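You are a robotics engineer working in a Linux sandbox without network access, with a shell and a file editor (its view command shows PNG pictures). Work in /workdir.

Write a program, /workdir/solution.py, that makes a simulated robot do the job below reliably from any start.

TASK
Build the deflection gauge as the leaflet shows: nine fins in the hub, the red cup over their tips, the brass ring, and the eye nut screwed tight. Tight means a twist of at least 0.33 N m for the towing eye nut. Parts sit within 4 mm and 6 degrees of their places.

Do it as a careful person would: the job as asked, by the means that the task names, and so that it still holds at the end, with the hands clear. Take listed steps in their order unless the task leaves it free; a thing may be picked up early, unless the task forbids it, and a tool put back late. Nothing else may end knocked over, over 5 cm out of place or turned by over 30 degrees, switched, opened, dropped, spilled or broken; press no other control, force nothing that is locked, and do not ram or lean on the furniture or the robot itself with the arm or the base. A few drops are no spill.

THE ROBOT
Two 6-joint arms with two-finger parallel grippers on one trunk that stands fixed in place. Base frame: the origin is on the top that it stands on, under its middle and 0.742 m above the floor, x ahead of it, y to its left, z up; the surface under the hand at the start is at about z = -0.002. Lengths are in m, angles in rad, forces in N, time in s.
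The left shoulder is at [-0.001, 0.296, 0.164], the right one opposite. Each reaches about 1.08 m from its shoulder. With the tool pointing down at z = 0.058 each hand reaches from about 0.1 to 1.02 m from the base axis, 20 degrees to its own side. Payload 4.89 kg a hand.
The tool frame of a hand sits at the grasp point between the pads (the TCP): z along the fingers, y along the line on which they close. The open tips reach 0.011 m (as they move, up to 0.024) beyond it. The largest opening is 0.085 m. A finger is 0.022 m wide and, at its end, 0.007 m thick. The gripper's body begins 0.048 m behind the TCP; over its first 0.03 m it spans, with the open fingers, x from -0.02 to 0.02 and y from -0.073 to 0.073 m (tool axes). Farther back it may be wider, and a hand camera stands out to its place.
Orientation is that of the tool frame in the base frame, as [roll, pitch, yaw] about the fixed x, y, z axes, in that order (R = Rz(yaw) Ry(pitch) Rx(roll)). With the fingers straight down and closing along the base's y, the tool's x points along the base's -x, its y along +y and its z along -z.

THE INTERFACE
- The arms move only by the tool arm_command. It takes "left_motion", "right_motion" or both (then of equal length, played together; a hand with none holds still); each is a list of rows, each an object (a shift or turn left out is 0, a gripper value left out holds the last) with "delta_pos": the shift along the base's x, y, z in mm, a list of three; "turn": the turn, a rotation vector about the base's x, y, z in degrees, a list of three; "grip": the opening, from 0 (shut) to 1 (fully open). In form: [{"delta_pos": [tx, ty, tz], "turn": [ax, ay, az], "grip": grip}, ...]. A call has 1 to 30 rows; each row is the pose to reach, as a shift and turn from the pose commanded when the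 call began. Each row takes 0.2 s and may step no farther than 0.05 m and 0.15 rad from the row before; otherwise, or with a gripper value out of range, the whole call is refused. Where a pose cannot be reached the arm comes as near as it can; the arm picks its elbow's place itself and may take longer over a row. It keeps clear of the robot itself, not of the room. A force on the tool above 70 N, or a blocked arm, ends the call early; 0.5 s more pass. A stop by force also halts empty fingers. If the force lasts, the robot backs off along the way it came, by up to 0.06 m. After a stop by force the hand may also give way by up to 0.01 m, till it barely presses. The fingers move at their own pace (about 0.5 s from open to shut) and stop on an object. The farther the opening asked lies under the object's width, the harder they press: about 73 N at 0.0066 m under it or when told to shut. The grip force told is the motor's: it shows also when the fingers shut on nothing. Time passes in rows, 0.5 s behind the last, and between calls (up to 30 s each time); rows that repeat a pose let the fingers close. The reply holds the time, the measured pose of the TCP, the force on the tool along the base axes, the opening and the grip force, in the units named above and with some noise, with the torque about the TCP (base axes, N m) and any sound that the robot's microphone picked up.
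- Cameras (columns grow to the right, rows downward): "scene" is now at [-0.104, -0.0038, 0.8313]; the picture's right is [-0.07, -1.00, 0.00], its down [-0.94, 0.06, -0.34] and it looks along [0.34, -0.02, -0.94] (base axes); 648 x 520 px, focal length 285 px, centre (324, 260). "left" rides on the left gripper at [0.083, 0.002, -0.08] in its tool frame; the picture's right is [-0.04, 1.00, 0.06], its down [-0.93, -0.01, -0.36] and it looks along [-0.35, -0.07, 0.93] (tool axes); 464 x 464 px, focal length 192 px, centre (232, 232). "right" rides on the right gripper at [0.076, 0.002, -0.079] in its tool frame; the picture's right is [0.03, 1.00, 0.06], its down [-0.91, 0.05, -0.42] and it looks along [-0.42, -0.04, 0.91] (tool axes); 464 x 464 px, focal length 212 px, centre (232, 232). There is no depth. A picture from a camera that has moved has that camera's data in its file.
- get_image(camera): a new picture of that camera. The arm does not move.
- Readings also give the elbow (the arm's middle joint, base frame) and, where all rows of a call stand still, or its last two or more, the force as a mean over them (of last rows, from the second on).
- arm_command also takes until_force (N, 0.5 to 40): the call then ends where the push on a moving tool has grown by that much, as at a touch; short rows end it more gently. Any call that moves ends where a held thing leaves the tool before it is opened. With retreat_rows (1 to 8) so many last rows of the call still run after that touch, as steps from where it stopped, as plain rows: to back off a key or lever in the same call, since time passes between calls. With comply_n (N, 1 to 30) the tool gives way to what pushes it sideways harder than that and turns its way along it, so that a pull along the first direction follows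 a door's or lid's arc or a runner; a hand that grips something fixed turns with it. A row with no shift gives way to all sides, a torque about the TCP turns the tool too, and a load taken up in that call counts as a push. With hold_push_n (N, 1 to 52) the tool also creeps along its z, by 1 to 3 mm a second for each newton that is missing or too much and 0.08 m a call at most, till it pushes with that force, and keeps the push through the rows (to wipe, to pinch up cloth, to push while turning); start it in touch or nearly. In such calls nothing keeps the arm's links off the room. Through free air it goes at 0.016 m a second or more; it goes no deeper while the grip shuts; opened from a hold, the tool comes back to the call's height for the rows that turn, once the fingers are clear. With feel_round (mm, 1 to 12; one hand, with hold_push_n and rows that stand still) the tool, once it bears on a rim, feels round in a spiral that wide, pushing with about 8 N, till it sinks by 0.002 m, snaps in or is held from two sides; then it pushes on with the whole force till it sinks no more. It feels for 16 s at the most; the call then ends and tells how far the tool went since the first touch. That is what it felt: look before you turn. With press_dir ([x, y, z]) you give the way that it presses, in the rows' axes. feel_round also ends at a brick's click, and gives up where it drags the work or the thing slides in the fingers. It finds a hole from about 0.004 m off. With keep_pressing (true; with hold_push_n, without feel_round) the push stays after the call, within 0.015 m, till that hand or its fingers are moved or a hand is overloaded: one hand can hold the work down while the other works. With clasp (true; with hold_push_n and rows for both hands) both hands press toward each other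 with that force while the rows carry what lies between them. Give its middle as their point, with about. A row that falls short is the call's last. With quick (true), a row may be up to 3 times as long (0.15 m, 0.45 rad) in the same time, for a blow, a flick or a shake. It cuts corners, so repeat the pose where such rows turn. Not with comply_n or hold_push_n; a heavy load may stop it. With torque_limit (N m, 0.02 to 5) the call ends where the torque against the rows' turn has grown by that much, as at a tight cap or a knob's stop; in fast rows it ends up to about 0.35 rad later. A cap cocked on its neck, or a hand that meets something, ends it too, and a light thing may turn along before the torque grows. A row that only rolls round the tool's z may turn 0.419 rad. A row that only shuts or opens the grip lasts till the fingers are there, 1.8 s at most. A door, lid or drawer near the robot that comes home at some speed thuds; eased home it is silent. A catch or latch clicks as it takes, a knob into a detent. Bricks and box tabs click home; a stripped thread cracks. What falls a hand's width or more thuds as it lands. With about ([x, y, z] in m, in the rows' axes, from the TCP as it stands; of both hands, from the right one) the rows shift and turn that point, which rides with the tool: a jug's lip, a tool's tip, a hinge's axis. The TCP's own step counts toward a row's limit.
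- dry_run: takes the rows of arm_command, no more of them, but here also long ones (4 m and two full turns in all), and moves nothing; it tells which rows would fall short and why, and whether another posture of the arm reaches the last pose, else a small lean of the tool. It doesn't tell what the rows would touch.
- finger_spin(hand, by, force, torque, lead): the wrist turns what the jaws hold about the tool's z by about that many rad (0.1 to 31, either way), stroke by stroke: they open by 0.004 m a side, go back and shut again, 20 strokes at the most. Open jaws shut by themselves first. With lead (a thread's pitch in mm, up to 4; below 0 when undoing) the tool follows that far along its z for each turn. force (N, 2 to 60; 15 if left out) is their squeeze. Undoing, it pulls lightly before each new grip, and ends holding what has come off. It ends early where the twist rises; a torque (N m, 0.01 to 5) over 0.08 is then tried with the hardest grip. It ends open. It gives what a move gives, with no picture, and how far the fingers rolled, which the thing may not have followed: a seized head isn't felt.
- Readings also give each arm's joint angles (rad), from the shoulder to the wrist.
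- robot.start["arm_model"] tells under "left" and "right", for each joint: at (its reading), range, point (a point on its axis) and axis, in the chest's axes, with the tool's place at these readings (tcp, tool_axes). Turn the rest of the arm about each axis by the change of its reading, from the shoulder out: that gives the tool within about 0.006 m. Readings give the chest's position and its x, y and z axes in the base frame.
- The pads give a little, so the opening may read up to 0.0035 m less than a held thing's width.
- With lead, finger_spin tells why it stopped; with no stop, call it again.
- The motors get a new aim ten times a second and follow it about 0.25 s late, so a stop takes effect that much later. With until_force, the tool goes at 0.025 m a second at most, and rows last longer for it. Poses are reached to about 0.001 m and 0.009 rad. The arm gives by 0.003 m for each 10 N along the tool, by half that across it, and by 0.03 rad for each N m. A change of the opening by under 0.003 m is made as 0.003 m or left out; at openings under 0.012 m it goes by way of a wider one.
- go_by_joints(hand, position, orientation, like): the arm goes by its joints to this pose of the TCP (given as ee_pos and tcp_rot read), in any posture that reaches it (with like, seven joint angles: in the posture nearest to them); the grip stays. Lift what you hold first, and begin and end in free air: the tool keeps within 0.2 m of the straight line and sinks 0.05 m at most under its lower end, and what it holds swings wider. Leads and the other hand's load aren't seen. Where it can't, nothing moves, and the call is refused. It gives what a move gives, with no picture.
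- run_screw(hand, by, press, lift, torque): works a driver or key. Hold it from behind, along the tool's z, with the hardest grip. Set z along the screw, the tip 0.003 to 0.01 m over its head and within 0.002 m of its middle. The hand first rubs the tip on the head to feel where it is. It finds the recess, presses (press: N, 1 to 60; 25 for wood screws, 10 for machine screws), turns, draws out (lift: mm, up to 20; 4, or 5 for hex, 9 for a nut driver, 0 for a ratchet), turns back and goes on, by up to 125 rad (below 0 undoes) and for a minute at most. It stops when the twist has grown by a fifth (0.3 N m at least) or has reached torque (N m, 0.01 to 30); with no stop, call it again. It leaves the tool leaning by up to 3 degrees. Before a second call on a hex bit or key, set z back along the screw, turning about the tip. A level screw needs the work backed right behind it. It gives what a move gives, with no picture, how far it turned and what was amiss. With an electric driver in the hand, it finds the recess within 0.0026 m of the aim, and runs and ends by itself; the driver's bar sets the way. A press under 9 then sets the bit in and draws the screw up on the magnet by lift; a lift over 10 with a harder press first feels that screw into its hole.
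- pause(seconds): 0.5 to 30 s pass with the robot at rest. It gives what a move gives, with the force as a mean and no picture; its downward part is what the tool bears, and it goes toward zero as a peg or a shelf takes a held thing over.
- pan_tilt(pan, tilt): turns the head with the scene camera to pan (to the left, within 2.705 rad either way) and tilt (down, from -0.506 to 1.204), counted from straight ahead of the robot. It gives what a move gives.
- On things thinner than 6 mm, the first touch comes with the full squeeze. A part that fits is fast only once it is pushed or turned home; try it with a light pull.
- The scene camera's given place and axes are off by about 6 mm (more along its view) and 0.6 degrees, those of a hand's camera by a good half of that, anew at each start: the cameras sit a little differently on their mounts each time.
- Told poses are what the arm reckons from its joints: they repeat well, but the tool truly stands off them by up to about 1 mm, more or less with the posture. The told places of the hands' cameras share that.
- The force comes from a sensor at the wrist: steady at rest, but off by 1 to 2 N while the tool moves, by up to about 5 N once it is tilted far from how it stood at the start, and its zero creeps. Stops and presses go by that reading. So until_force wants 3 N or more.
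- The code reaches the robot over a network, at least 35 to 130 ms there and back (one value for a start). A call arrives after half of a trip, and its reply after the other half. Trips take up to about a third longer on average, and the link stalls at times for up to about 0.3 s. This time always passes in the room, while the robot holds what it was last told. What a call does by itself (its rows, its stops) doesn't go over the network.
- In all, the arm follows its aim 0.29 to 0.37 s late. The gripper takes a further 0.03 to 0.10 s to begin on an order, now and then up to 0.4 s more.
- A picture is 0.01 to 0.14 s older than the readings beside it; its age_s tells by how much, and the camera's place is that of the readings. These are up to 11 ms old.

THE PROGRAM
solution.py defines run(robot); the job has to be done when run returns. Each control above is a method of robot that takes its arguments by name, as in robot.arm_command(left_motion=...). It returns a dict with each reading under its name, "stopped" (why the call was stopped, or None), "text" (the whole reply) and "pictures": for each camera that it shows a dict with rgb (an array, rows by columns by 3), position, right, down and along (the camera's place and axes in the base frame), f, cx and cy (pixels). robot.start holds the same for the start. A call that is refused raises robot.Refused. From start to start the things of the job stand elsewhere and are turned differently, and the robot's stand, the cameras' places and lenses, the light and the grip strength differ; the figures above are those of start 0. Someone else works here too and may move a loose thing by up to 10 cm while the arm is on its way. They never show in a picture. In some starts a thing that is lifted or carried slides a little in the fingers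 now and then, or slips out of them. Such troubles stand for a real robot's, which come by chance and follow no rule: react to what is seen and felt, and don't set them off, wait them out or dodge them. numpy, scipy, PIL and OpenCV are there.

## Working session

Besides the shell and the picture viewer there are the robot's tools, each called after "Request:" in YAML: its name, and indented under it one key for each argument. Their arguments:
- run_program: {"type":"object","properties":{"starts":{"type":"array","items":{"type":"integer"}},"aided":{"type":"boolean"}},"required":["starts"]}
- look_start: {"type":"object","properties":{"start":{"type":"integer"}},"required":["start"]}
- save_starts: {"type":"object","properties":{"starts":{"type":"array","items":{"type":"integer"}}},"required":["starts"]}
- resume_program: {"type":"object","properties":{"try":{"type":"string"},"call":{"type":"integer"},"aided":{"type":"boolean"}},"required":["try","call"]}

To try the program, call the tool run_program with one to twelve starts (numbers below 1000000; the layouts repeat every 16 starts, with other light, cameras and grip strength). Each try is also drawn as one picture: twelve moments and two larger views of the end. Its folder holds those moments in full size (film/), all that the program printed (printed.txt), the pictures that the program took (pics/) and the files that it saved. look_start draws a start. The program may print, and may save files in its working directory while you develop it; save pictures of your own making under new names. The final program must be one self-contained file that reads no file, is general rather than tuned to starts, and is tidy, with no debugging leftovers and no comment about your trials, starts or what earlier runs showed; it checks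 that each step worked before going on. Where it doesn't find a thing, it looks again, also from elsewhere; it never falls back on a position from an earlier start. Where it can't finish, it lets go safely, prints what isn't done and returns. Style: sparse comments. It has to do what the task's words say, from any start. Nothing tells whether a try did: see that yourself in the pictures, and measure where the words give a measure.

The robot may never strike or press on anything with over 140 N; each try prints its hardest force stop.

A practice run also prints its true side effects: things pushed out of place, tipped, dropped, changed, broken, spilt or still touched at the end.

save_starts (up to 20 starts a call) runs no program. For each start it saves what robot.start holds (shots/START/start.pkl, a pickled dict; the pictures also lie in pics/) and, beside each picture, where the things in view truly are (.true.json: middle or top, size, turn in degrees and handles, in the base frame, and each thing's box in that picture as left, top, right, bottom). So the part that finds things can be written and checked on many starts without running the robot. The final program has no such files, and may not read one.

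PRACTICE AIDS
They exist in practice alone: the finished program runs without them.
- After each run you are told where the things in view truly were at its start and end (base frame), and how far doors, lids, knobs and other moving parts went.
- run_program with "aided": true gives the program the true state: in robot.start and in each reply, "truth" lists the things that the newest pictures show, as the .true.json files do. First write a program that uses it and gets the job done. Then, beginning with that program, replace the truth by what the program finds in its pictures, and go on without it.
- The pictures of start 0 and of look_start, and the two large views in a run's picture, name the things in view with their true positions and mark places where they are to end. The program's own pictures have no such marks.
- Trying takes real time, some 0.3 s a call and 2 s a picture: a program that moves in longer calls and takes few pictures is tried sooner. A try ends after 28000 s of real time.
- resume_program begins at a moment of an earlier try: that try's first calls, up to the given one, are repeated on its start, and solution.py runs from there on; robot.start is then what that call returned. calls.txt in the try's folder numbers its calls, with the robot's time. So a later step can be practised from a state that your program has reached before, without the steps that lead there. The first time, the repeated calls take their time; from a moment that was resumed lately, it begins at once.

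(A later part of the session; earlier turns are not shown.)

```bash
cd /workdir && cat src/i_job.py
```

```text
# ---------------------------------------------------------------- the job

def way_in(T):
    """The tool's poses on its way to a grasp."""
    return [T @ pose(-Z * back) for back in (0.07, 0.045, 0.02, 0.0)]


def tightness(space, poses):
    """A cost that grows as the arm's way through the poses gets narrower or nearer to its limits."""
    rows = space.straight(poses)
    leeway, robot_gap = (-1.0, -1.0) if rows is None else space.margins(rows)
    if leeway < 0.001:
        return np.inf
    out = np.hypot(*(chain("right", rows)[0][:, 3, :2] - SHOULDER[:2]).T).min()
    limit = np.minimum(rows - JOINT_LOW, JOINT_HIGH - rows).min()
    return np.maximum([0.01 - leeway, 0.035 - robot_gap, 0.22 - out, 0.15 - limit], 0) @ (150, 30, 20, 5)


def passing(part):
    return [grasp._replace(seating=False) for grasp in part.passing_grasps()]


def apart(a, b):
    """Whether two hands can hold a thing with these grasps at once."""
    A, B = hand_balls(a.opening), hand_balls(b.opening)
    between = apply(a.T, A[:, :3])[:, None] - apply(b.T, B[:, :3])
    return (np.linalg.norm(between, axis=-1) - A[:, 3:] - B[:, 3]).min() > 0.001


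def in_pad_plane(T):
    """What is left of a small offset in the tool's frame once the pads have shut."""
    return pose(T[:3, 3] * (1, 0, 1), turn(turn_vector(T[:3, :3]) * Y))


PITCH, TWIST = 0.00175, 0.6
POKES = 0.1 * MM * np.array([(0, 0), (7, 0), (-7, 0), (0, 6), (0, -6), (14, 0), (-14, 0),
                             (8, 6), (-8, -6), (8, -6), (-8, 6)])


class Job(Cell):
    def way_down(self, part, hold, seat):
        """The tool's poses on the way to a seat: well clear of it, just above its mouth, and home."""
        if isinstance(part, Fin):
            shifts = (0.018, 0, 0.07), (0, 0, SLOT_DEPTH * part.size + 0.005), (0, 0, 0)
        else:
            mouth = STUD_TOP * part.size - seat[2, 3]
            shifts = Z * (mouth + 0.03), Z * (mouth + 0.004), Z * 0
        return [self.hub.T @ seat @ pose(shift) @ inverse(hold) for shift in shifts]

    def way_out(self, part):
        """The shift that takes a part out of its slot, or off the bench and out from under its neighbours."""
        def squeeze(shift):
            gaps = self.gaps_along(part, shift)
            return np.maximum(min(gaps[0] - 0.001, 0.005) - gaps, 0).sum()

        return 0.05 * part.T[:3, 2] if part.upright else min(0.05 * np.vstack([Z, Z + spokes(8)]), key=squeeze)

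    def gaps_along(self, part, shift):
        points = part.balls(part.T)[:, :3] + np.linspace(0, 1, 10)[:, None, None] * shift
        return clearances(points, self.solids([part]) + FIXED).min(1)

    def ways_to_seat(self, arm, part, hold, opening):
        space = arm.space(opening, [part], alone=True)
        loaded = arm.space(opening, [self.hub] + self.seated(), part, hold, alone=True)
        options = []
        for cost, seat in self.seats(part):
            poses = self.way_down(part, hold, seat)
            cost += tightness(space, poses)
            if cost < np.inf and tightness(loaded, poses) < np.inf:
                q = joints_for(arm.hand, poses[0])
                unwound = abs(q[5] * MIRROR[arm.hand][1] + 2.7) if part is self.nut else 0.0
                options += [(cost + unwound + 0.2 * joint_travel(q, arm.joints), seat)] * int(arm.can_swing(q[0]))
        return sorted(options, key=first)

    def ways_to_grip(self, thing, grasps, lift):
        options = []
        for arm in self.free_arms():
            spaces = {opening: arm.space(opening, [thing], alone=not arm.other.load)
                      for opening in {grasp.opening for grasp in grasps}}
            for grasp in grasps:
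                poses = way_in(thing.T @ grasp.T)
                cost = grasp.cost + tightness(spaces[grasp.opening], poses + [shifted(poses[-1], lift)])
                q = joints_for(arm.hand, poses[0])
                if cost < np.inf and arm.can_swing(q[0]):
                    options.append((cost + 0.3 * joint_travel(q, arm.joints), arm, thing, grasp))
        return sorted(options, key=first)

    def take(self, arm, thing, grasp, onward=()):
        """Goes over a thing, looks at it once more and shuts the fingers on it; False if there is no way to it."""
        if not arm.reach([*way_in(thing.T @ grasp.T), *onward], grasp.opening):
            return False
        before, seen = thing.T, thing if thing.seat is None else self.hub
        if not self.sight(seen, arm.picture()) and arm.other.load is not thing:
            self.lose(seen)
        if gap(before @ grasp.T, thing.T @ grasp.T)[0] > 0.006:
            raise Mishap(f"the {thing.name} has shifted")
        poses = way_in(thing.T @ grasp.T)
        arm.move(poses[1], 0.01)
        if arm.move(poses[-1], 0.005, until_force=5):
            arm.grip(0.0)
            if abs(arm.width - grasp.width) < 0.0025:
                arm.carry(thing, in_pad_plane(inverse(arm.tool) @ poses[-1]) @ inverse(grasp.T))
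                arm.seating = grasp.seating
                return True
            arm.grip(grasp.opening)
        arm.move(poses[0], 0.01)
        if thing.seat is None and arm.other.load is not thing:
            self.lose(thing, "was missed by the fingers")
        raise Mishap(f"the fingers did not get hold of the {thing.name}")

    def let_go(self, arm, play=0.012):
        arm.carry(None)
        arm.grip(arm.width + play)
        arm.move(way_in(arm.tool)[0], 0.01)

    def meeting(self, giver, part, hold, opening):
        """A pose of the part in the air and a grasp with which the other hand can take it over and seat it."""
        def seating(arm, grasps):
            grasps = sorted(grasps, key=lambda grasp: grasp.cost)[:8]
            return [grasp for grasp in grasps if self.ways_to_seat(arm, part, inverse(grasp.T), grasp.opening)]

        taker, given, best = giver.other, Grasp(inverse(hold), 0.0, opening, 0.0), (np.inf, None)
        grasps = seating(taker, [grasp for grasp in part.grasps() if apart(grasp, given)])
        if not grasps:  # it will have to be handed back
            ends = seating(giver, part.grasps()) or part.grasps()
            grasps = [grasp for grasp in passing(part)
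                      if apart(grasp, given) and any(apart(grasp, end) for end in ends)]
        giving = giver.space(opening, load=part, hold=hold, alone=True)
        for grasp in itertools.islice(itertools.cycle(grasps), 300):
            a, b = inverse(hold)[:3, 2], grasp.T[:3, 2]
            R = axes_from(-Z, Y * MIRROR[giver.hand]) @ axes_from(a + b + self.rng.normal(0, 0.1, 3), a - b).T
            T = pose(self.rng.uniform((0.12, -0.25, 0.1), (0.34, 0.25, 0.42)), turn(self.rng.normal(0, 0.35, 3)) @ R)
            poses = way_in(T @ inverse(hold))
            cost = tightness(giving, poses) + T[2, 3]
            if cost < best[0]:
                q = joints_for(giver.hand, poses[-1])
                behind_fingers = arm_solids(giver.hand, q, opening)[:-2]
                taking = Space(taker.hand, hand_balls(grasp.opening), giving.room, behind_fingers)
                cost += tightness(taking, way_in(T @ grasp.T))
                if cost < best[0]:
                    leeway = min(giving.leeway(q), taking.leeway(joints_for(taker.hand, T @ grasp.T)))
                    best = min(best, (cost + 30 * max(0.0, 0.03 - leeway), (T, grasp)), key=first)
        return best[1]

    def hand_over(self, giver):
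        part = giver.load
        for _ in range(4):
            meeting = self.meeting(giver, part, giver.hold, giver.width + 0.012)
            if meeting and giver.reach(way_in(meeting[0] @ inverse(giver.hold))[::-1]):
                self.measure_hold(giver, giver.picture())
                if self.take(giver.other, part, meeting[1]):
                    self.let_go(giver)
                    return giver.other
        raise Mishap(f"the {part.name} cannot be passed to the other hand")

    def fetch(self, parts):
        """Picks up one of the parts, unless one is held already, and gives the arm that can seat it."""
        arm = next((arm for arm in self.arms.values() if arm.load in parts), None) or self.pick_up(parts)
        for _ in range(4):
            if arm.seating and self.ways_to_seat(arm, arm.load, arm.hold, arm.width + 0.012):
                return arm
            arm = self.hand_over(arm)
        raise Mishap(f"neither hand can bring the {arm.load.name} to its place")

    def pick_up(self, parts):
        for upright, seating in itertools.product((False, True), (True, False)):  # what has fallen over goes first
            options = []
            for part in (part for part in parts if part.upright == upright):
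                grasps = part.grasps() + ([] if seating else passing(part))
                grips = self.ways_to_grip(part, grasps, self.way_out(part))
                # parts near the hub go first, and so do fins whose grip leaves no room for their neighbours there
                late = 5 * min(np.linalg.norm((part.centre - self.hub.centre)[:2]), 0.2)
                late += 10 * any(grasp.T[0, 2] < 0.05 for *_, grasp in grips)
                for cost, arm, _, grasp in grips[:24 // len(parts) + 3 if upright else 27]:
                    ways = self.ways_to_seat(arm, part, inverse(grasp.T), grasp.opening) if seating else [(0.0,)]
                    options += [(cost + late + way[0], arm, part, grasp) for way in ways[:1]]
            for _, arm, part, grasp in sorted(options, key=first)[:12]:
                lift, useful = self.way_out(part), seating or self.meeting(arm, part, inverse(grasp.T), grasp.opening)
                if useful and self.take(arm, part, grasp):
                    arm.shift(lift, 0.008)
                    return arm
        for part in parts:
            self.bring_into_open(part)
        raise Mishap(f"no hand can get at the {parts[0].name}")

    def bring_into_open(self, part):
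        for shift in self.ways_into_open(part):
            grasps = part.sliding_grasps(self.bench + 0.0015) + part.pushes(self.bench + 0.0015, unit(shift))
            if self.carry_low(part, grasps, shift, 0.0005):
                self.lose(part, "had to be slid into the open")
        if self.move_hub(part):
            self.made_way_for = part
            raise Mishap(f"the hub had to make way for the {part.name}")

    def ways_into_open(self, part):
        """Free shifts along the bench, first those that leave a hand the most room above a part."""
        solids, middle, options = self.solids([part]) + FIXED, BENCH_AREA.mean(0), []
        for shift in np.vstack([spokes(16)[1:] * length for length in (0.03, 0.06, 0.09)]):
            gaps = self.gaps_along(part, shift)
            out = [np.linalg.norm((place[:2] - middle) * (1, 0.4)) for place in (part.centre, part.centre + shift)]
            if out[1] < max(out[0], 0.13) and gaps.min() >= min(gaps[0] - 0.001, 0.004):
                room = solid_distances(part.centre + shift + np.outer((0, 0.1, 0.2), Z), solids).min(1) + (0.05, 0, 0)
                options.append((0.1 * out[1] - room.min(), shift))
        return [shift for _, shift in sorted(options, key=first)[:12]]

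    def carry_low(self, thing, grasps, shift, lift):
        """Moves a thing by a shift just above the bench; False if no hand can."""
        for _, arm, _, grasp in self.ways_to_grip(thing, grasps, 0 * Z)[:50]:
            T, step = thing.T @ grasp.T, max(0.015, np.linalg.norm(shift) / 12)
            onward = line(T, shifted(T, shift), step) + way_in(shifted(T, shift))[::-1]
            space = arm.space(grasp.opening, self.group(thing), alone=not arm.other.load)
            if tightness(space, onward) < tightness(space, [T]) + 0.7 and self.take(arm, thing, grasp, onward):
                start = thing.T
                try:
                    arm.shift(Z * lift, 0.003)
                    arm.shift(shift, 0.005, until_force=10)
                    arm.shift(-Z * lift, 0.0015, until_force=20)
                finally:
                    self.put(thing, shifted(start, (thing.T - start)[:3, 3] * (1, 1, 0)))
                    self.let_go(arm, grasp.opening - grasp.width)
                return True
        return False

    def slid(self, arm, view):
        """The best fit of a load that may have slid or swung between the pads."""
        part, blockers, pads = arm.load, self.blockers([arm.load]), arm.tool @ pose(Z * 0.01)
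        slack = Slack(pads, (0.003, 0.0003 if view.hand == arm.hand else 0.001, 0.003), (0.002, 0.06, 0.002))
        guesses = [shifted(part.T, -Z * drop) for drop in np.arange(5) * 0.007]
        guesses += [turned_about(T, pads[:3, 3], pads[:3, 1] * swing)
                    for T in guesses[:3:2] for swing in (-0.4, -0.2, 0.2, 0.4)]
        fits = [Fit(part.shape, T, part.size, slack, [view], blockers).search().refine() for T in guesses]
        return max(fits, key=lambda fit: fit.score - 0.15 * gap(fit.T, part.T)[1])

    def measure_hold(self, arm, view):
        fit = self.slid(arm, view)
        if fit.score > 0.35:
            arm.carry(arm.load, in_pad_plane(inverse(arm.tool) @ fit.T @ inverse(arm.hold)) @ arm.hold)

    def trim_hold(self, arm, view):
        """Lets the load share the errors of the view in which the hub was measured."""
        part, slack = arm.load, Slack(arm.tool, (0.0005, 0.0003, 0.0003), 0.002)
        fit = Fit(part.shape, part.T, part.size, slack, [view], self.blockers([part])).refine((2.5, 1.5))
        arm.carry(part, inverse(arm.tool) @ fit.T)

    def bring(self, arm, doubtful):
        """Takes the load over its seat and aligns it there by eye; gives the seat."""
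        part = arm.load
        if doubtful:
            across = arm.tool[:3, 1]
            view = arm.other.look(part.centre, 0.02, (0.17, 0.22, 0.3), lambda back: abs(back @ across) - 0.55, [part])
            self.measure_hold(arm, view or arm.picture())
        for _, seat in self.ways_to_seat(arm, part, arm.hold, arm.width + 0.012)[:4]:
            if arm.reach(self.way_down(part, arm.hold, seat)):
                view = arm.picture()
                if not self.sight(self.hub, view):
                    self.lose(self.hub)
                if not doubtful and gap(self.slid(arm, view).T, part.T)[0] > 0.0025:
                    return self.bring(arm, True)
                self.trim_hold(arm, view)
                return seat
        raise Mishap(f"there is no free way to the hub with the {part.name}")

    def lower(self, arm, home, heights, force):
        """Lowers the tool through heights above a pose till it bears; gives the height at which it did."""
        if arm.move(shifted(home, Z * heights[0]), 0.005, until_force=4):
            arm.play([shifted(home, Z * height) for height in heights], until_force=force)
        return arm.tool[2, 3] - home[2, 3]

    def seat_part(self, parts, push_home):
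        self.place_hub()
        arm = self.fetch(parts)
        for attempt in range(3):
            seat = self.bring(arm, attempt > 0)
            clear, mouth, home = self.way_down(arm.load, arm.hold, seat)
            if push_home(arm, home, mouth[2, 3] - home[2, 3], attempt):
                arm.load.seat = seat
                return arm
            arm.shift(Z * max(0.003, mouth[2, 3] - arm.tool[2, 3]), 0.005)
            arm.move(clear, 0.01)
        raise Mishap(f"the {arm.load.name} does not go into its place")

    def poke_fin(self, arm, home, mouth, attempt):
        heights = [*mouth - MM * np.arange(10), *np.linspace(mouth - 0.012, 0.003, 5), *0.002 - MM * np.arange(13)]
        for offset in POKES if attempt else POKES[:1]:
            height = self.lower(arm, shifted(home, arm.load.T[:3, :2] @ offset), heights, 3.5)
            if height < mouth - 0.011 or height > mouth:
                return abs(height) < 0.003 and bool(self.now["stopped"])
            arm.shift(Z * 0.005, 0.005)
        return False

    def slide_on(self, arm, home, mouth, _):
        """Lowers a round part over the shaft, giving way to where the shaft pushes it."""
        free, height = arm.reads("contact_force"), mouth
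        for _ in range(6):
            height = self.lower(arm, home, np.linspace(height, -0.007, int(min(height / MM + 7, 28))), 5)
            if height < 0.002 or height > mouth:
                return abs(height + 0.001) < 0.003 and bool(self.now["stopped"])
            push = (arm.reads("contact_force") - free) * (1, 1, 0)
            home, height = shifted(home, unit(push) * min(0.0003 * np.linalg.norm(push), 0.0008)), height + 0.002
            arm.shift(Z * 0.003, 0.003)
        return False

    def leave(self, arm, T):
        """Lets go of a seated part and makes sure that it stays in a pose."""
        part = arm.load
        self.let_go(arm)
        part.T = T
        if not self.sight(part, arm.picture()):
            views = self.look_about(part.centre, 0.02, 2, (0.2, 0.28), self.group(self.hub))
            if not any(self.sight(part, view) for view in views):
                self.lose(part, "did not stay in its place")
        part.T = T

    def set_part(self, parts, push_home):
        arm = self.seat_part(parts, push_home)
        self.leave(arm, self.hub.T @ arm.load.seat)

    def set_fins(self, count):
        while sum(fin.seat is not None for fin in self.fins) < count:
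            self.set_part([fin for fin in self.fins if fin.seat is None], self.poke_fin)

    def set_round(self, part):
        if part.seat is None:
            self.set_part([part], self.slide_on)

    def roll(self, arm, angle, lead=PITCH, **options):
        """Turns the tool about the nut's axis; an angle over zero screws in."""
        axis, angles = self.nut.T[:3, 3], np.linspace(0, angle, int(abs(angle) / 0.115) + 3)[1:]
        poses = [shifted(turned_about(arm.tool, axis, -Z * by), -Z * lead * by / (2 * np.pi)) for by in angles]
        return arm.play(poses, **options)

    def catch_thread(self, arm, home, mouth, _):
        """Sets the nut on the stud and turns it; tells whether it then holds against a light pull."""
        free, unwound = arm.reads("contact_force"), arm.roll_left
        height = self.lower(arm, home, mouth - MM * np.arange(16), 4)
        if height > mouth - 0.001 or not self.now["stopped"]:
            return False
        if all(self.roll(arm, unwound / 2, hold_push_n=6, torque_limit=0.25) for _ in range(2)):
            sunk = arm.tool[2, 3]
            arm.shift(Z * 0.006, MM, until_force=12)
            if arm.tool[2, 3] < sunk + 0.0015:
                arm.relax(free)
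                return True
        for share in (0.5, 1.0):
            self.roll(arm, (arm.roll_left - unwound) * share)
        return False

    def take_seated(self, choices):
        """Takes hold of a part on the hub if a hand can; choices are parts, each with its grasps."""
        options = [way for part, grasps in choices for way in self.ways_to_grip(part, grasps, 0 * Z)]
        return any(self.take(*option[1:]) for option in sorted(options, key=first)[:12])

    def regrip(self, arm):
        """Takes the nut anew, half a turn back; gives what the wrist reads without a twist."""
        held = arm.tool
        arm.grip(0.06)
        arm.move(held)
        self.roll(arm, -np.pi, 0.0)
        untwisted = arm.reads("moment")[2]
        arm.grip(0.0)
        return untwisted

    def pull_tight(self, arm, untwisted):
        free, twist = arm.reads("contact_force"), 0.0
        if not arm.other.load:  # only friction on the bench keeps the gauge from turning
            arm.shift(-Z * 0.02, MM, until_force=30)
        while arm.roll_left > 0.1 and twist < TWIST:
            self.roll(arm, 0.05)
            twist = arm.reads("moment")[2] - untwisted
        if not arm.other.load:
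            arm.relax(free)
        return twist

    def screw_nut(self):
        if self.nut.seat is None:
            self.seat_part([self.nut], self.catch_thread)
        if not self.holder(self.nut) and not self.take_seated([(self.nut, self.nut.grasps())]):
            raise Mishap("no free hand can get at the eye nut on the stud")
        arm = self.holder(self.nut)
        if not arm.other.load:  # the gauge must not turn with the nut
            self.take_seated([(fin, fin.steadying_grasps()) for fin in self.fins])
        untwisted, snug = 0.0, False
        for _ in range(40):
            if arm.roll_left < 2.0:
                untwisted = self.regrip(arm)
            if snug and (twist := self.pull_tight(arm, untwisted)) >= TWIST:
                print(f"The eye nut bears a twist of {twist:.2f} N m.")
                return
            snug = not snug and not self.roll(arm, min(arm.roll_left, np.pi), torque_limit=0.2)
        raise Mishap("the eye nut does not get tight")

    def nut_gap(self, view):
        """How far the nut stands above its seat."""
        cup, nut = self.cup, self.nut
        axis = Fit(CUP, cup.T, cup.size, Slack(cup.T, (0.002, 0.002, 0), 0), [view], self.blockers([cup]))
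        seat = flat_pose(*apply(axis.search().refine().T, Z * (NUT_SEAT - CUP_SEAT) * nut.size), yaw_of(nut.T))
        fits = [Fit(NUT, shifted(seat, Z * up), nut.size, Slack(seat, (0.0002, 0.0002, 0.001), (0, 0, 0.02)), [view])
                for up in np.arange(0, 0.013, 0.003)]
        return (max(fits, key=lambda fit: fit.search().refine().score).T - seat)[2, 3]

    def check_nut(self):
        if self.nut_gap(self.holder(self.nut).picture()) > 0.004:
            raise Mishap("the eye nut binds above its seat")

    def set_down(self, arm):
        """Lowers a loose part into a rack's free slot, or else onto a free spot of the bench."""
        part, space = arm.load, arm.space(arm.width + 0.012, [arm.load], alone=True)
        options = [(-1.0, T @ inverse(arm.hold)) for T, seat in self.berths(part) if seat is None]
        spots = level_grid((0.1, -0.3), (0.35, 0.31), 0.04, self.bench + 0.02).reshape(-1, 3)
        depth = max(apply(inverse(arm.tool), part.faces)[..., 2].max(), 0.027)
        for spot, clearance in zip(spots, solid_distances(spots, self.solids([part]) + FIXED).min(1)):
            options += [(-clearance, tool_down(spot + Z * (depth - 0.02), yaw)) for yaw in np.arange(4) * np.pi / 2]
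        for _, T in sorted(options, key=first)[:60]:
            poses = [shifted(T, Z * height) for height in (0.07, 0.03, 0.0)]
            if tightness(space, poses) < np.inf and arm.reach(poses):
                self.poke_fin(arm, T, 0.03, isinstance(part, Fin))
                return

    def stand_back(self):
        """Lets go of whatever is held, setting a loose part down first, and lifts both hands clear."""
        for arm in sorted(self.arms.values(), key=lambda arm: arm.load is not self.nut):
            if arm.load and arm.load.seat is None and arm.load is not arm.other.load:
                self.set_down(arm)
            if arm.load:
                self.let_go(arm, 0.03 if arm.load is self.nut else 0.012)
        for arm in self.arms.values():
            arm.rise()

    def hub_shifts(self, shunned):
        """Free shifts of the hub that give the fins and hands more room around it, best first."""
        size, start, group = self.hub.size, self.hub.T[:3, 3], self.group(self.hub)
        fixed = FIXED + [solid for thing in self.things if isinstance(thing, Leaflet) for solid in thing.solids()]
        loose = self.solids(group)
        hands = [drum(*part.centre[:2], 0, 0.15, 0.06) for part in (self.cup, self.ring, self.nut) if part not in group]
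        circles = [spokes(18) * (out * size + more_out) + Z * (up * size + more_up) for out, up, more_out, more_up in (
            (HUB_RADIUS, 0.004, 0, 0), (0.075, 0.06, 0, 0), (0.075, 0.125, 0.012, 0),
            (0.05, 0.143, 0.1, 0.09), (0.05, 0.143, 0.118, 0.16))]
        body, halo, options = np.vstack(circles[:min(len(group), 2)]), np.vstack(circles[1:]), []
        for place in [start, *level_grid((0.13, -0.16), (0.27, 0.161), 0.01, start[2]).reshape(-1, 3)]:
            gaps = solid_distances(np.linspace(start, place, 12)[:, None] + body, fixed + loose).min((1, 2))
            if gaps.min() >= min(gaps[0] - 0.001, 0.006):
                lack = [0.025 - solid_distances(place + halo, fixed).min(),
                        0.012 - solid_distances(place + halo, loose + hands).min(), abs(place[1]) - 0.1,
                        0.2 - np.linalg.norm(place - shunned.centre) if shunned else 0.0]
                options.append((np.maximum(lack, 0) @ (30, 6, 3, 12) + np.linalg.norm(place - start), place - start))
        return [shift for cost, shift in sorted(options, key=first)[:10] if cost + 0.1 < options[0][0]]

    def move_hub(self, shunned=None):
        return any(self.carry_low(self.hub, self.hub.grasps(), shift, 0.011) for shift in self.hub_shifts(shunned))

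    def place_hub(self):
        """Sees to it that there is room around the hub, whenever it stands in a new place."""
        if self.made_way_for in (None, *self.seated()) and np.linalg.norm(self.hub.centre - self.hub_place) > 0.02:
            for _ in range(4):
                if not self.move_hub():
                    break
            self.hub_place = self.hub.centre

    def attempt(self, step, seeking=True):
        """Tries a step a few times; tells whether it got done."""
        for _ in range(9):
            try:
                while seeking and self.missing:
                    self.search(next(iter(self.missing)))
                step()
                return True
            except (Mishap, self.robot.Refused) as mishap:
                print(f"Trouble: {mishap}.")
        return False

    def steps(self):
        return [("finding the parts", self.survey),
                ("making room around the hub", self.place_hub),
                *((f"fin {k}", functools.partial(self.set_fins, k)) for k in range(1, FINS + 1)),
                ("the red cup", lambda: self.set_round(self.cup)),
                ("the brass ring", lambda: self.set_round(self.ring)),
                ("tightening the eye nut", self.screw_nut),
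                ("seating the eye nut on the ring", self.check_nut)]


def run(robot):
    job = Job(robot)
    steps = job.steps()
    try:
        while steps and job.attempt(steps[0][1]):
            del steps[0]
    finally:
        undone = [name for name, _ in steps] + ["standing back"] * (not job.attempt(job.stand_back, seeking=False))
        print(f"Not done: {', '.join(undone)}." if undone else "The gauge is built.")
```

```bash
cd /workdir && cat dev/w.py && cat dev/mk.sh && cat dev/ed.py && cat src/d_sight.py
```

```text
import pickle,sys,time,glob,os
for f in sorted(glob.glob('src/?_*.py')): exec(compile(open(f).read(),f,'exec'))
exec(open('dev/wrap.py').read().split("LAST={}")[0])
D=np.radians
def rballs(last):
    out=[]
    for h in HANDS:
        c,r=arm_balls(h,np.delete(last[h+'_joint angles'],2),hand_balls(float(np.clip(last[h+'_width'],0,.085)))); out.append(np.column_stack([c[0],r]))
    return np.vstack(out)
def pics(run): return pickle.load(open(run+'/pics.pkl','rb'))
def rgb(p): return p['rgb'] if p['rgb'].ndim==3 else cv2.imdecode(p['rgb'],1)
class Dummy: Refused=ValueError
def moment(p):
    "job and view as they were at a picture"
    d=Dummy(); d.start=p['last']; j=Job(d)
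    if p.get('state'): restore(j,p['state'])
    v=View({**p,'rgb':rgb(p)},p['cam'],j.arms[p['cam']].mount,rballs(p['last'])); v.p=p; CTX['truth']=p['truth']; CTX['job']=j
    return j,v
def overlay(v,items,size=300,blockers=None,pad=12):
    P=[v.project(apply(T,v.outline(sh,T,s,blockers)[0]*s)) for sh,T,s in items]; A=np.vstack(P)
    if len(A)<4: return None
    c=(A.min(0)+A.max(0))/2; K=size/(np.ptp(A,axis=0).max()+2*pad)
    im=cv2.warpAffine(v.rgb.astype(np.uint8),np.array([[K,0,size/2-K*c[0]],[0,K,size/2-K*c[1]]]),(size,size),flags=cv2.INTER_CUBIC)
    for p,col in zip(P,itertools.cycle([(0,255,255),(255,0,255),(0,255,0),(0,0,255)])):
        for x in (p-c)*K+size/2: cv2.circle(im,(int(x[0]*16),int(x[1]*16)),12,col,-1,cv2.LINE_AA,4)
    return im
def show(ims,cols=6,out='dev/a.png'):
    ims=[i for i in ims if i is not None]; h=max(i.shape[0] for i in ims); w=max(i.shape[1] for i in ims); cols=min(cols,len(ims))
    ims=[np.pad(i if i.ndim==3 else np.dstack([i]*3),((0,h-i.shape[0]),(0,w-i.shape[1]),(0,0))) for i in ims]
    while len(ims)%cols: ims.append(ims[0]*0)
    cv2.imwrite(out,np.vstack([np.hstack(ims[i:i+cols]) for i in range(0,len(ims),cols)])[...,::-1])
def plan(j,extra=(),K=620):
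    "top view of the belief: x up, y left"
    im=np.full((int(.85*K),int(1.2*K),3),255,np.uint8); px=lambda p:np.int32(np.stack([(.6-p[...,1])*K,(.65-p[...,0])*K],-1))
    g=level_grid((-.2,-.6),(.65,.6),.004,0.)
    for S,col in ((j.bounds,(235,235,235)),(FIXED,(170,170,170))):
        m=np.minimum(clearances(g+Z*.03,S),clearances(g+Z*.12,S))<0
        for p in px(g[m]): cv2.circle(im,tuple(map(int,p)),2,col,-1)
    C={'fin':(0,0,200),'hub':(90,90,90),'rack':(160,110,60),'leaflet':(230,220,120),'red cup':(220,0,0),'brass ring':(220,170,0),'eye nut':(0,160,160)}
    for t in sorted(j.things,key=lambda t:t.name=='fin'):
        for f in px(t.faces): cv2.fillConvexPoly(im,f,C[t.name])
    for t,T in extra: cv2.polylines(im,[px(apply(T,FIN_CORNERS*t.size))],True,(0,180,0))
    return im
def last_state(run):
    P=pics(run); j,v=moment(P[-1]); S=pickle.load(open(run+'/state.pkl','rb')); restore(j,S[max(S)][1]); return j,P
#!/bin/bash
# mk.sh [final] | [-r RUN CALL] [extra.py]   (CALL: a step start or a picture's call)
cd /workdir
if [ "$1" = final ]; then cat src/?_*.py > solution.py; exit; fi
cat src/?_*.py dev/wrap.py > solution.py
if [ "$1" = -r ]; then python -c "
import pickle,zlib,base64
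S=pickle.load(open('$2/state.pkl','rb'))
if $3 in S: s=S[$3]
else: s=(S[max([k for k in S if k<$3])][0] if S else 0,[p for p in pickle.load(open('$2/pics.pkl','rb')) if p['n']==$3][0]['state'])
s=(${STEP:-s[0]},s[1])
print('RESUME=',base64.b64encode(zlib.compress(pickle.dumps(s)))); print('CTX[\"n\"]=$3')" >> solution.py; shift 3; fi
for f in "$@"; do cat $f >> solution.py; done
python -m py_compile solution.py
def sub(f,a,b,n=1):
    s=open(f).read(); assert s.count(a)>=1,(f,a); open(f,'w').write(s.replace(a,b) if n==0 else s.replace(a,b,n))
def cut(f,start,end,new):
    s=open(f).read(); i=s.index(start); j=s.index(end,i) if end else len(s); open(f,'w').write(s[:i]+new+s[j:])
A,B,C,D_,E,F,G,H,I=sorted(__import__('glob').glob('src/?_*.py'))[:9]


# ---------------------------------------------------------------- pictures

def balls_in(solid):
    """A row of balls that about fills a solid."""
    frame, half, rim, is_round = solid
    k = 2 if is_round else half.argmax()
    radius = half[0] if is_round else np.sort(half)[1] + rim
    end = max(half[k] + rim - 0.6 * radius, 0)
    centres = apply(inverse(frame), np.linspace(-end, end, int(3 * end / radius) + 2)[:, None] * np.eye(3)[k])
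    return np.column_stack([centres, np.full(len(centres), radius)])


FIXED_BALLS = np.vstack([balls_in(solid) for solid in FIXED])


def ball_ranges(eye, rays, balls):
    """How far each ray from the eye runs before it meets a ball."""
    centres = (balls[:, :3] - eye).astype(np.float32)
    outside = (centres ** 2).sum(1) - balls[:, 3].astype(np.float32) ** 2
    along = rays.astype(np.float32) @ centres[outside > 0].T
    inside = along ** 2 - outside[outside > 0]
    return np.where((inside > 0) & (along > 0), along - np.sqrt(np.abs(inside)), 9.0).min(-1)


def face_ranges(eye, rays, faces):
    """How far each ray from the eye runs before it meets a triangle."""
    if not len(rays):
        return np.zeros(0)
    axes = axes_from(unit((0.3, 0.5, 0.8)), rays.mean(0))
    rays, corners = (rays @ axes).astype(np.float32), ((faces - eye) @ axes).astype(np.float32)
    flat, spread = (v[..., :2] / np.maximum(v[..., 2:], 1e-4) for v in (corners, rays))
    a, b, c = corners[np.all((flat.max(1) > spread.min(0)) & (flat.min(1) < spread.max(0)), 1)].transpose(1, 0, 2)
    volume = (a * np.cross(b, c)).sum(1)
    real = np.abs(volume) > 1e-11
    u, v, w = (rays @ (np.cross(p, q)[real].T / volume[real]) for p, q in ((b, c), (c, a), (a, b)))
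    return 1 / np.where(np.minimum(np.minimum(u, v), w) >= 0, u + v + w, 0).max(1, initial=0.1)


def sample(image, pixels, method=cv2.INTER_LINEAR):
    pixels = np.asarray(pixels, np.float32)
    values = np.float32(cv2.remap(image, pixels.reshape(len(pixels), -1, 2), None, method))
    return values.reshape(pixels.shape[:-1] + image.shape[2:])


def doubled(directions):
    """Directions at twice their angle, so that opposite ones are alike."""
    x, y = directions[..., 0], directions[..., 1]
    return np.stack([x * x - y * y, 2 * x * y], -1) / (x * x + y * y + 1e-18)[..., None]


def squares(directions):
    """The like of doubled for directions in space: the product of two is the square of that of the directions."""
    weights = np.sqrt(np.float32([1, 1, 1, 2, 2, 2]))
    return directions[..., [0, 1, 2, 0, 1, 2]] * directions[..., [0, 1, 2, 1, 2, 0]] * weights


def edge_field(image):
    """At each pixel, the doubled direction of the colour's steepest change, times that change."""
    level = cv2.GaussianBlur(image, (0, 0), 5) + 25
    gx, gy = (cv2.Scharr(image, cv2.CV_32F, k, 1 - k, scale=1 / 32) / level for k in (1, 0))
    field = np.dstack([(gx * gx - gy * gy) @ np.ones(3, np.float32), (2 * gx * gy) @ np.ones(3, np.float32)])
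    return field / np.sqrt(np.hypot(field[..., :1], field[..., 1:]) + 1e-12)


def crests(field, grain):
    """The edge field thinned to its crests, with strong edges all counting alike."""
    strength = np.hypot(field[..., 0], field[..., 1]) + 1e-9
    return field * ((strength / cv2.dilate(strength, np.ones((3, 3)))) ** 4 * strength
                    / (strength ** 2 + grain ** 2))[..., None]


class View:
    """One picture of a hand's camera."""

    def __init__(self, picture, hand, mount, robot_balls):
        u, _, vt = np.linalg.svd(np.column_stack([picture["right"], picture["down"], picture["along"]]))
        self.told, self.hand, self.mount = pose(picture["position"], u @ vt), hand, mount
        smooth = cv2.GaussianBlur(np.asarray(picture["rgb"], np.float32), (0, 0), 0.55)
        self.rgb, self.edges, self.focal = np.uint8(smooth.round()), edge_field(smooth), picture["f"]
        self.centre = np.array([picture["cx"], picture["cy"]]) - 0.5
        self.extent = np.array(self.rgb.shape[1::-1])
        self.robot_balls = np.vstack([robot_balls, FIXED_BALLS])
        self.grain = 2.5 * float(np.median(np.linalg.norm(self.edges[:len(self.rgb) // 2], axis=-1))) + 0.005
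        self.blurs = {}

    @property
    def T(self):
        return self.told @ self.mount

    @property
    def eye(self):
        return self.T[:3, 3]

    def project(self, points):
        local = apply(inverse(self.T), points)
        return self.centre + self.focal * local[..., :2] / np.maximum(local[..., 2:], 1e-3)

    def rays(self, pixels):
        flat = (pixels - self.centre) / self.focal
        return unit(np.concatenate([flat, np.ones_like(flat[..., :1])], -1) @ self.T[:3, :3].T)

    def on_level(self, pixels, z):
        rays = self.rays(pixels)
        return self.eye + rays * (z - self.eye[2]) / rays[..., 2:]

    def frames(self, pixels):
        return np.all((pixels > 3) & (pixels < self.extent - 4), -1)

    def range_map(self, cast):
        """A coarse look-up of how far the rays through pixels run."""
        ranges = cast(self.rays(np.dstack(np.meshgrid(*(np.arange(1.5, n, 4) for n in self.extent)))))
        ranges = cv2.erode(ranges, np.ones((3, 3)))
        return lambda pixels: sample(ranges, (pixels - 1.5) / 4, cv2.INTER_NEAREST)

    def robot_ranges(self):
        return self.range_map(lambda rays: ball_ranges(self.eye, rays, self.robot_balls))

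    def open_to(self, points):
        """The pixels of a grid of points, and which of them are in the picture and not behind the robot."""
        pixels = self.project(points)
        free = self.robot_ranges(pixels) > np.linalg.norm(points - self.eye, axis=-1)
        return pixels, free & self.frames(pixels)

    def lines(self, points, blur):
        """The blurred edges at the pixels of some points."""
        if blur not in self.blurs:
            field = cv2.GaussianBlur(crests(self.edges, self.grain), (0, 0), blur)[::blur, ::blur] * (1.5 + 1.3 * blur)
            self.blurs[blur] = field / np.sqrt(1 + (field ** 2).sum(-1, keepdims=True))
        return sample(self.blurs[blur], self.project(points) / blur)

    def outline(self, shape, T, size, blockers=None):
        """The shape's edge points and tangents that show here, in its own frame."""
        eye = self.eye
        points, tangents = shape.outline(apply(inverse(T), eye) / size)
        world = apply(T, points * size)
        ranges, rays = np.linalg.norm(world - eye, axis=1), unit(world - eye)
        keep = np.flatnonzero(self.frames(self.project(world)) & (np.abs((rays @ T[:3, :3] * tangents).sum(1)) < 0.98))
        keep = keep[ball_ranges(eye, rays[keep], self.robot_balls) > ranges[keep]]
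        keep = keep[face_ranges(eye, rays[keep], apply(T, shape.faces * size)) > ranges[keep] - 0.0012]
        if blockers is not None:
            keep = keep[face_ranges(eye, rays[keep], blockers) > ranges[keep] - 0.002]
        keep = keep[np.unique(self.project(world[keep]) // 2 @ (1, 4096), return_index=True)[1]]
        return points[keep], tangents[keep]

    def normals(self, points, tangents):
        along = unit(self.project(points + 1e-4 * tangents) - self.project(points))
        return along[..., ::-1] * (1, -1)

    def edge_forms(self, grids, blockers, blur):
        """For each grid of points, quadratic forms that tell how well an edge of any direction suits the picture."""
        ranges = self.range_map(lambda rays: np.array([face_ranges(self.eye, row, blockers) for row in rays]))
        field = crests(self.edges, self.grain)
        field = cv2.GaussianBlur(field, (0, 0), blur) - cv2.GaussianBlur(field, (0, 0), 4 * blur)
        for points in grids:
            pixels, shown = self.open_to(points)
            shown &= ranges(pixels) > np.linalg.norm(points - self.eye, axis=-1) - 0.004
            edges, rays = sample(field, pixels), unit(points - self.eye)
            across = np.complex64(unit(np.cross(self.T[:3, 1], rays)) + 1j * unit(np.cross(rays, self.T[:3, 0])))
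            yield (squares(across) * ((1j * edges[..., 1] - edges[..., 0]) * shown)[..., None]).real, shown


def level_grid(low, high, cell, z):
    xs, ys = np.meshgrid(np.arange(low[0], high[0], cell), np.arange(low[1], high[1], cell))
    return np.dstack([xs, ys, np.full_like(xs, z)])


# ---------------------------------------------------------------- where the cameras really sit

def grain_matches(views, z, reach, cell=0.0015, half=13):
    """Pixels of pairs of views that show the same patch of the bench's grain."""
    grid, maps, found = level_grid((-0.15, -0.7), (0.7, 0.7), cell, z), [], []
    for view in views:
        pixels, shown = view.open_to(grid)
        image = sample(np.log(view.rgb.mean(-1, np.float32) + 25), pixels, cv2.INTER_CUBIC)
        shown = (shown & (unit(view.eye - grid)[..., 2] > 0.55)).astype(np.uint8)
        maps.append((cv2.GaussianBlur(image, (0, 0), 0.6) - cv2.GaussianBlur(image, (0, 0), 4),
                     cv2.erode(shown, np.ones((2 * (half + reach) + 1,) * 2), borderValue=0)))
    wide = half + reach
    for a, b in itertools.combinations(range(len(views)), 2):
        pairs = []
        for i, j in np.argwhere((maps[a][1] & maps[b][1])[::18, ::18]) * 18:
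            likeness = cv2.matchTemplate(maps[b][0][i - wide:i + wide + 1, j - wide:j + wide + 1],
                                         maps[a][0][i - half:i + half + 1, j - half:j + half + 1], cv2.TM_CCOEFF_NORMED)
            _, best, _, (x, y) = cv2.minMaxLoc(likeness)
            if best < 0.75 or min(x, y) == 0 or max(x, y) == 2 * reach:
                continue
            n = likeness[y - 1:y + 2, x - 1:x + 2].astype(float).T
            skew = (n[2, 2] + n[0, 0] - n[0, 2] - n[2, 0]) / 4
            curve = -np.array([[n[2, 1] - 2 * n[1, 1] + n[0, 1], skew], [skew, n[1, 2] - 2 * n[1, 1] + n[1, 0]]])
            if np.linalg.eigvalsh(curve)[0] > 0.025:
                shift = np.linalg.solve(curve, [n[2, 1] - n[0, 1], n[1, 2] - n[1, 0]]) / 2 + (x - reach, y - reach)
                pairs.append((grid[i, j], grid[i, j] + np.append(shift * cell, 0)))
        if pairs:
            in_a, in_b = np.transpose(pairs, (1, 0, 2))
            found.append((views[a], views[a].project(in_a), views[b], views[b].project(in_b)))
    return found


def calibrate(views, z):
    """Corrects the mount that one camera's views share till they agree about the bench; gives its height."""
    mount = views[0].mount
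    x = np.array([*mount[:3, 3], *turn_vector(mount[:3, :3]), z])

    def misses(x, matches):
        mount[:] = pose(x[:3], turn(x[3:6]))
        offsets = [(a.on_level(p, x[6]) - b.on_level(q, x[6]))[:, :2].ravel() / MM for a, p, b, q in matches]
        return np.concatenate(offsets + [x * 30])

    for reach in (8, 3):
        matches = grain_matches(views, x[6], reach)
        for scale in (2.0, 0.3):
            x = optimize.least_squares(misses, x, args=(matches,), loss="cauchy", f_scale=scale, x_scale=0.01).x
        left = np.abs(misses(x, matches))
    return x[6], int((left < 0.6).sum() // 2)


# ---------------------------------------------------------------- fitting shapes to edges

class Slack:
    """How far a pose may be off: shifts and turns in a frame, and a share of the size."""

    def __init__(self, frame, shifts, turns, size=0.0):
        self.frame = frame
        self.spread = np.array([*np.broadcast_to(shifts, 3), *np.broadcast_to(turns, 3), size])

    def moves(self, steps):
        steps = np.atleast_2d(steps) * self.spread
        moves = np.tile(np.eye(4), (len(steps), 1, 1))
        moves[:, :3, :3], moves[:, :3, 3] = turn(steps[:, 3:6]), steps[:, :3]
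        return self.frame @ moves @ inverse(self.frame), np.exp(steps[:, 6])

    def carry(self, steps, T, size, points):
        moves, growth = self.moves(steps)
        poses = moves @ T
        return size * growth[:, None, None] * (points @ poses[:, :3, :3].transpose(0, 2, 1)) + poses[:, None, :3, 3]


class Fit:
    """A shape's pose, found by laying its edges on those in the views."""

    def __init__(self, shape, T, size, slack, views, blockers=None):
        self.shape, self.guess, self.slack, self.views, self.blockers = shape, (T, size), slack, views, blockers
        self.step, self.support = np.zeros(7), np.zeros(0)

    @property
    def count(self):
        return len(self.support)

    @property
    def score(self):
        return self.support.sum() / max(self.count, 25)

    @property
    def T(self):
        return self.slack.moves(self.step)[0][0] @ self.guess[0]

    @property
    def size(self):
        return self.slack.moves(self.step)[1][0] * self.guess[1]

    def sighted(self, most):
        T, size, rng = self.T, self.size, np.random.default_rng(0)
        for view in self.views:
            points, tangents = view.outline(self.shape, T, size, self.blockers)
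            keep = rng.permutation(len(points))[:most]
            if len(keep) > 3:
                yield view, points[keep], view.normals(apply(T, points[keep] * size), tangents[keep] @ T[:3, :3].T)

    def search(self, blurs=(4, 2, 2, 1), tries=500):
        """Tries many poses within the slack, closing in on the best."""
        rng, sighted = np.random.default_rng(0), list(self.sighted(max(50, 400 // len(self.views))))
        if sighted:
            best, spread = self.step[None], 1.0
            for blur in blurs:
                steps = np.vstack([best, best[rng.integers(len(best), size=tries)] + rng.normal(0, spread, (tries, 7))])
                votes = [(view.lines(self.slack.carry(steps, *self.guess, points), blur) * doubled(normals)).sum(-1)
                         for view, points, normals in sighted]
                scores = np.hstack(votes).mean(1) - 0.004 * (steps[:, self.slack.spread > 0] ** 2).sum(1)
                best, spread = steps[np.argsort(-scores)[:tries // 50]], spread * 0.4
            self.step = best[0]
        return self

    def refine(self, reaches=(4, 2.5, 1.5)):
        for reach in reaches:
            offsets, rates, merits, places = np.arange(-reach - 1, reach + 1.1, 0.5), [], [], []
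            sighted = list(self.sighted(400))
            if not sighted:
                self.support = np.zeros(0)
                break
            for view, points, normals in sighted:
                probes = self.step + np.vstack([np.zeros(7), 1e-3 * np.eye(7)])
                pixels = view.project(self.slack.carry(probes, *self.guess, points))
                rates.append(((pixels[1:] - pixels[0]) * normals).sum(-1).T / 1e-3)
                across = sample(view.edges, pixels[0][:, None] + offsets[:, None] * normals[:, None], cv2.INTER_CUBIC)
                strength = (across * doubled(normals)[:, None]).sum(-1) / view.grain
                before, at, after = strength[:, :-2], strength[:, 1:-1], strength[:, 2:]
                aligned = at * view.grain > 0.6 * np.linalg.norm(across[:, 1:-1], axis=-1)
                merits.append(np.where(aligned & (at > before) & (at >= after), at ** 2 / (at ** 2 + 1), 0))
                places.append(offsets[1:-1] + 0.25 * (after - before) / np.maximum(2 * at - before - after, 1e-6))
            rates, merits, places = np.vstack(rates), np.vstack(merits), np.vstack(places)
            change, rows = np.zeros(7), np.arange(len(rates))
            for width in np.geomspace(reach * 0.8, max(reach * 0.3, 0.7), 6):
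                pull = merits * np.exp(-0.5 * ((places - (rates @ change)[:, None]) / width) ** 2)
                pick = pull.argmax(1)
                weighted = rates.T * pull[rows, pick] / (1 + width ** 2)
                stiffness = weighted @ rates + np.eye(7)
                change = np.linalg.solve(stiffness, weighted @ places[rows, pick] - self.step)
            self.step, self.support = self.step + change, pull.max(1)
        return self
```

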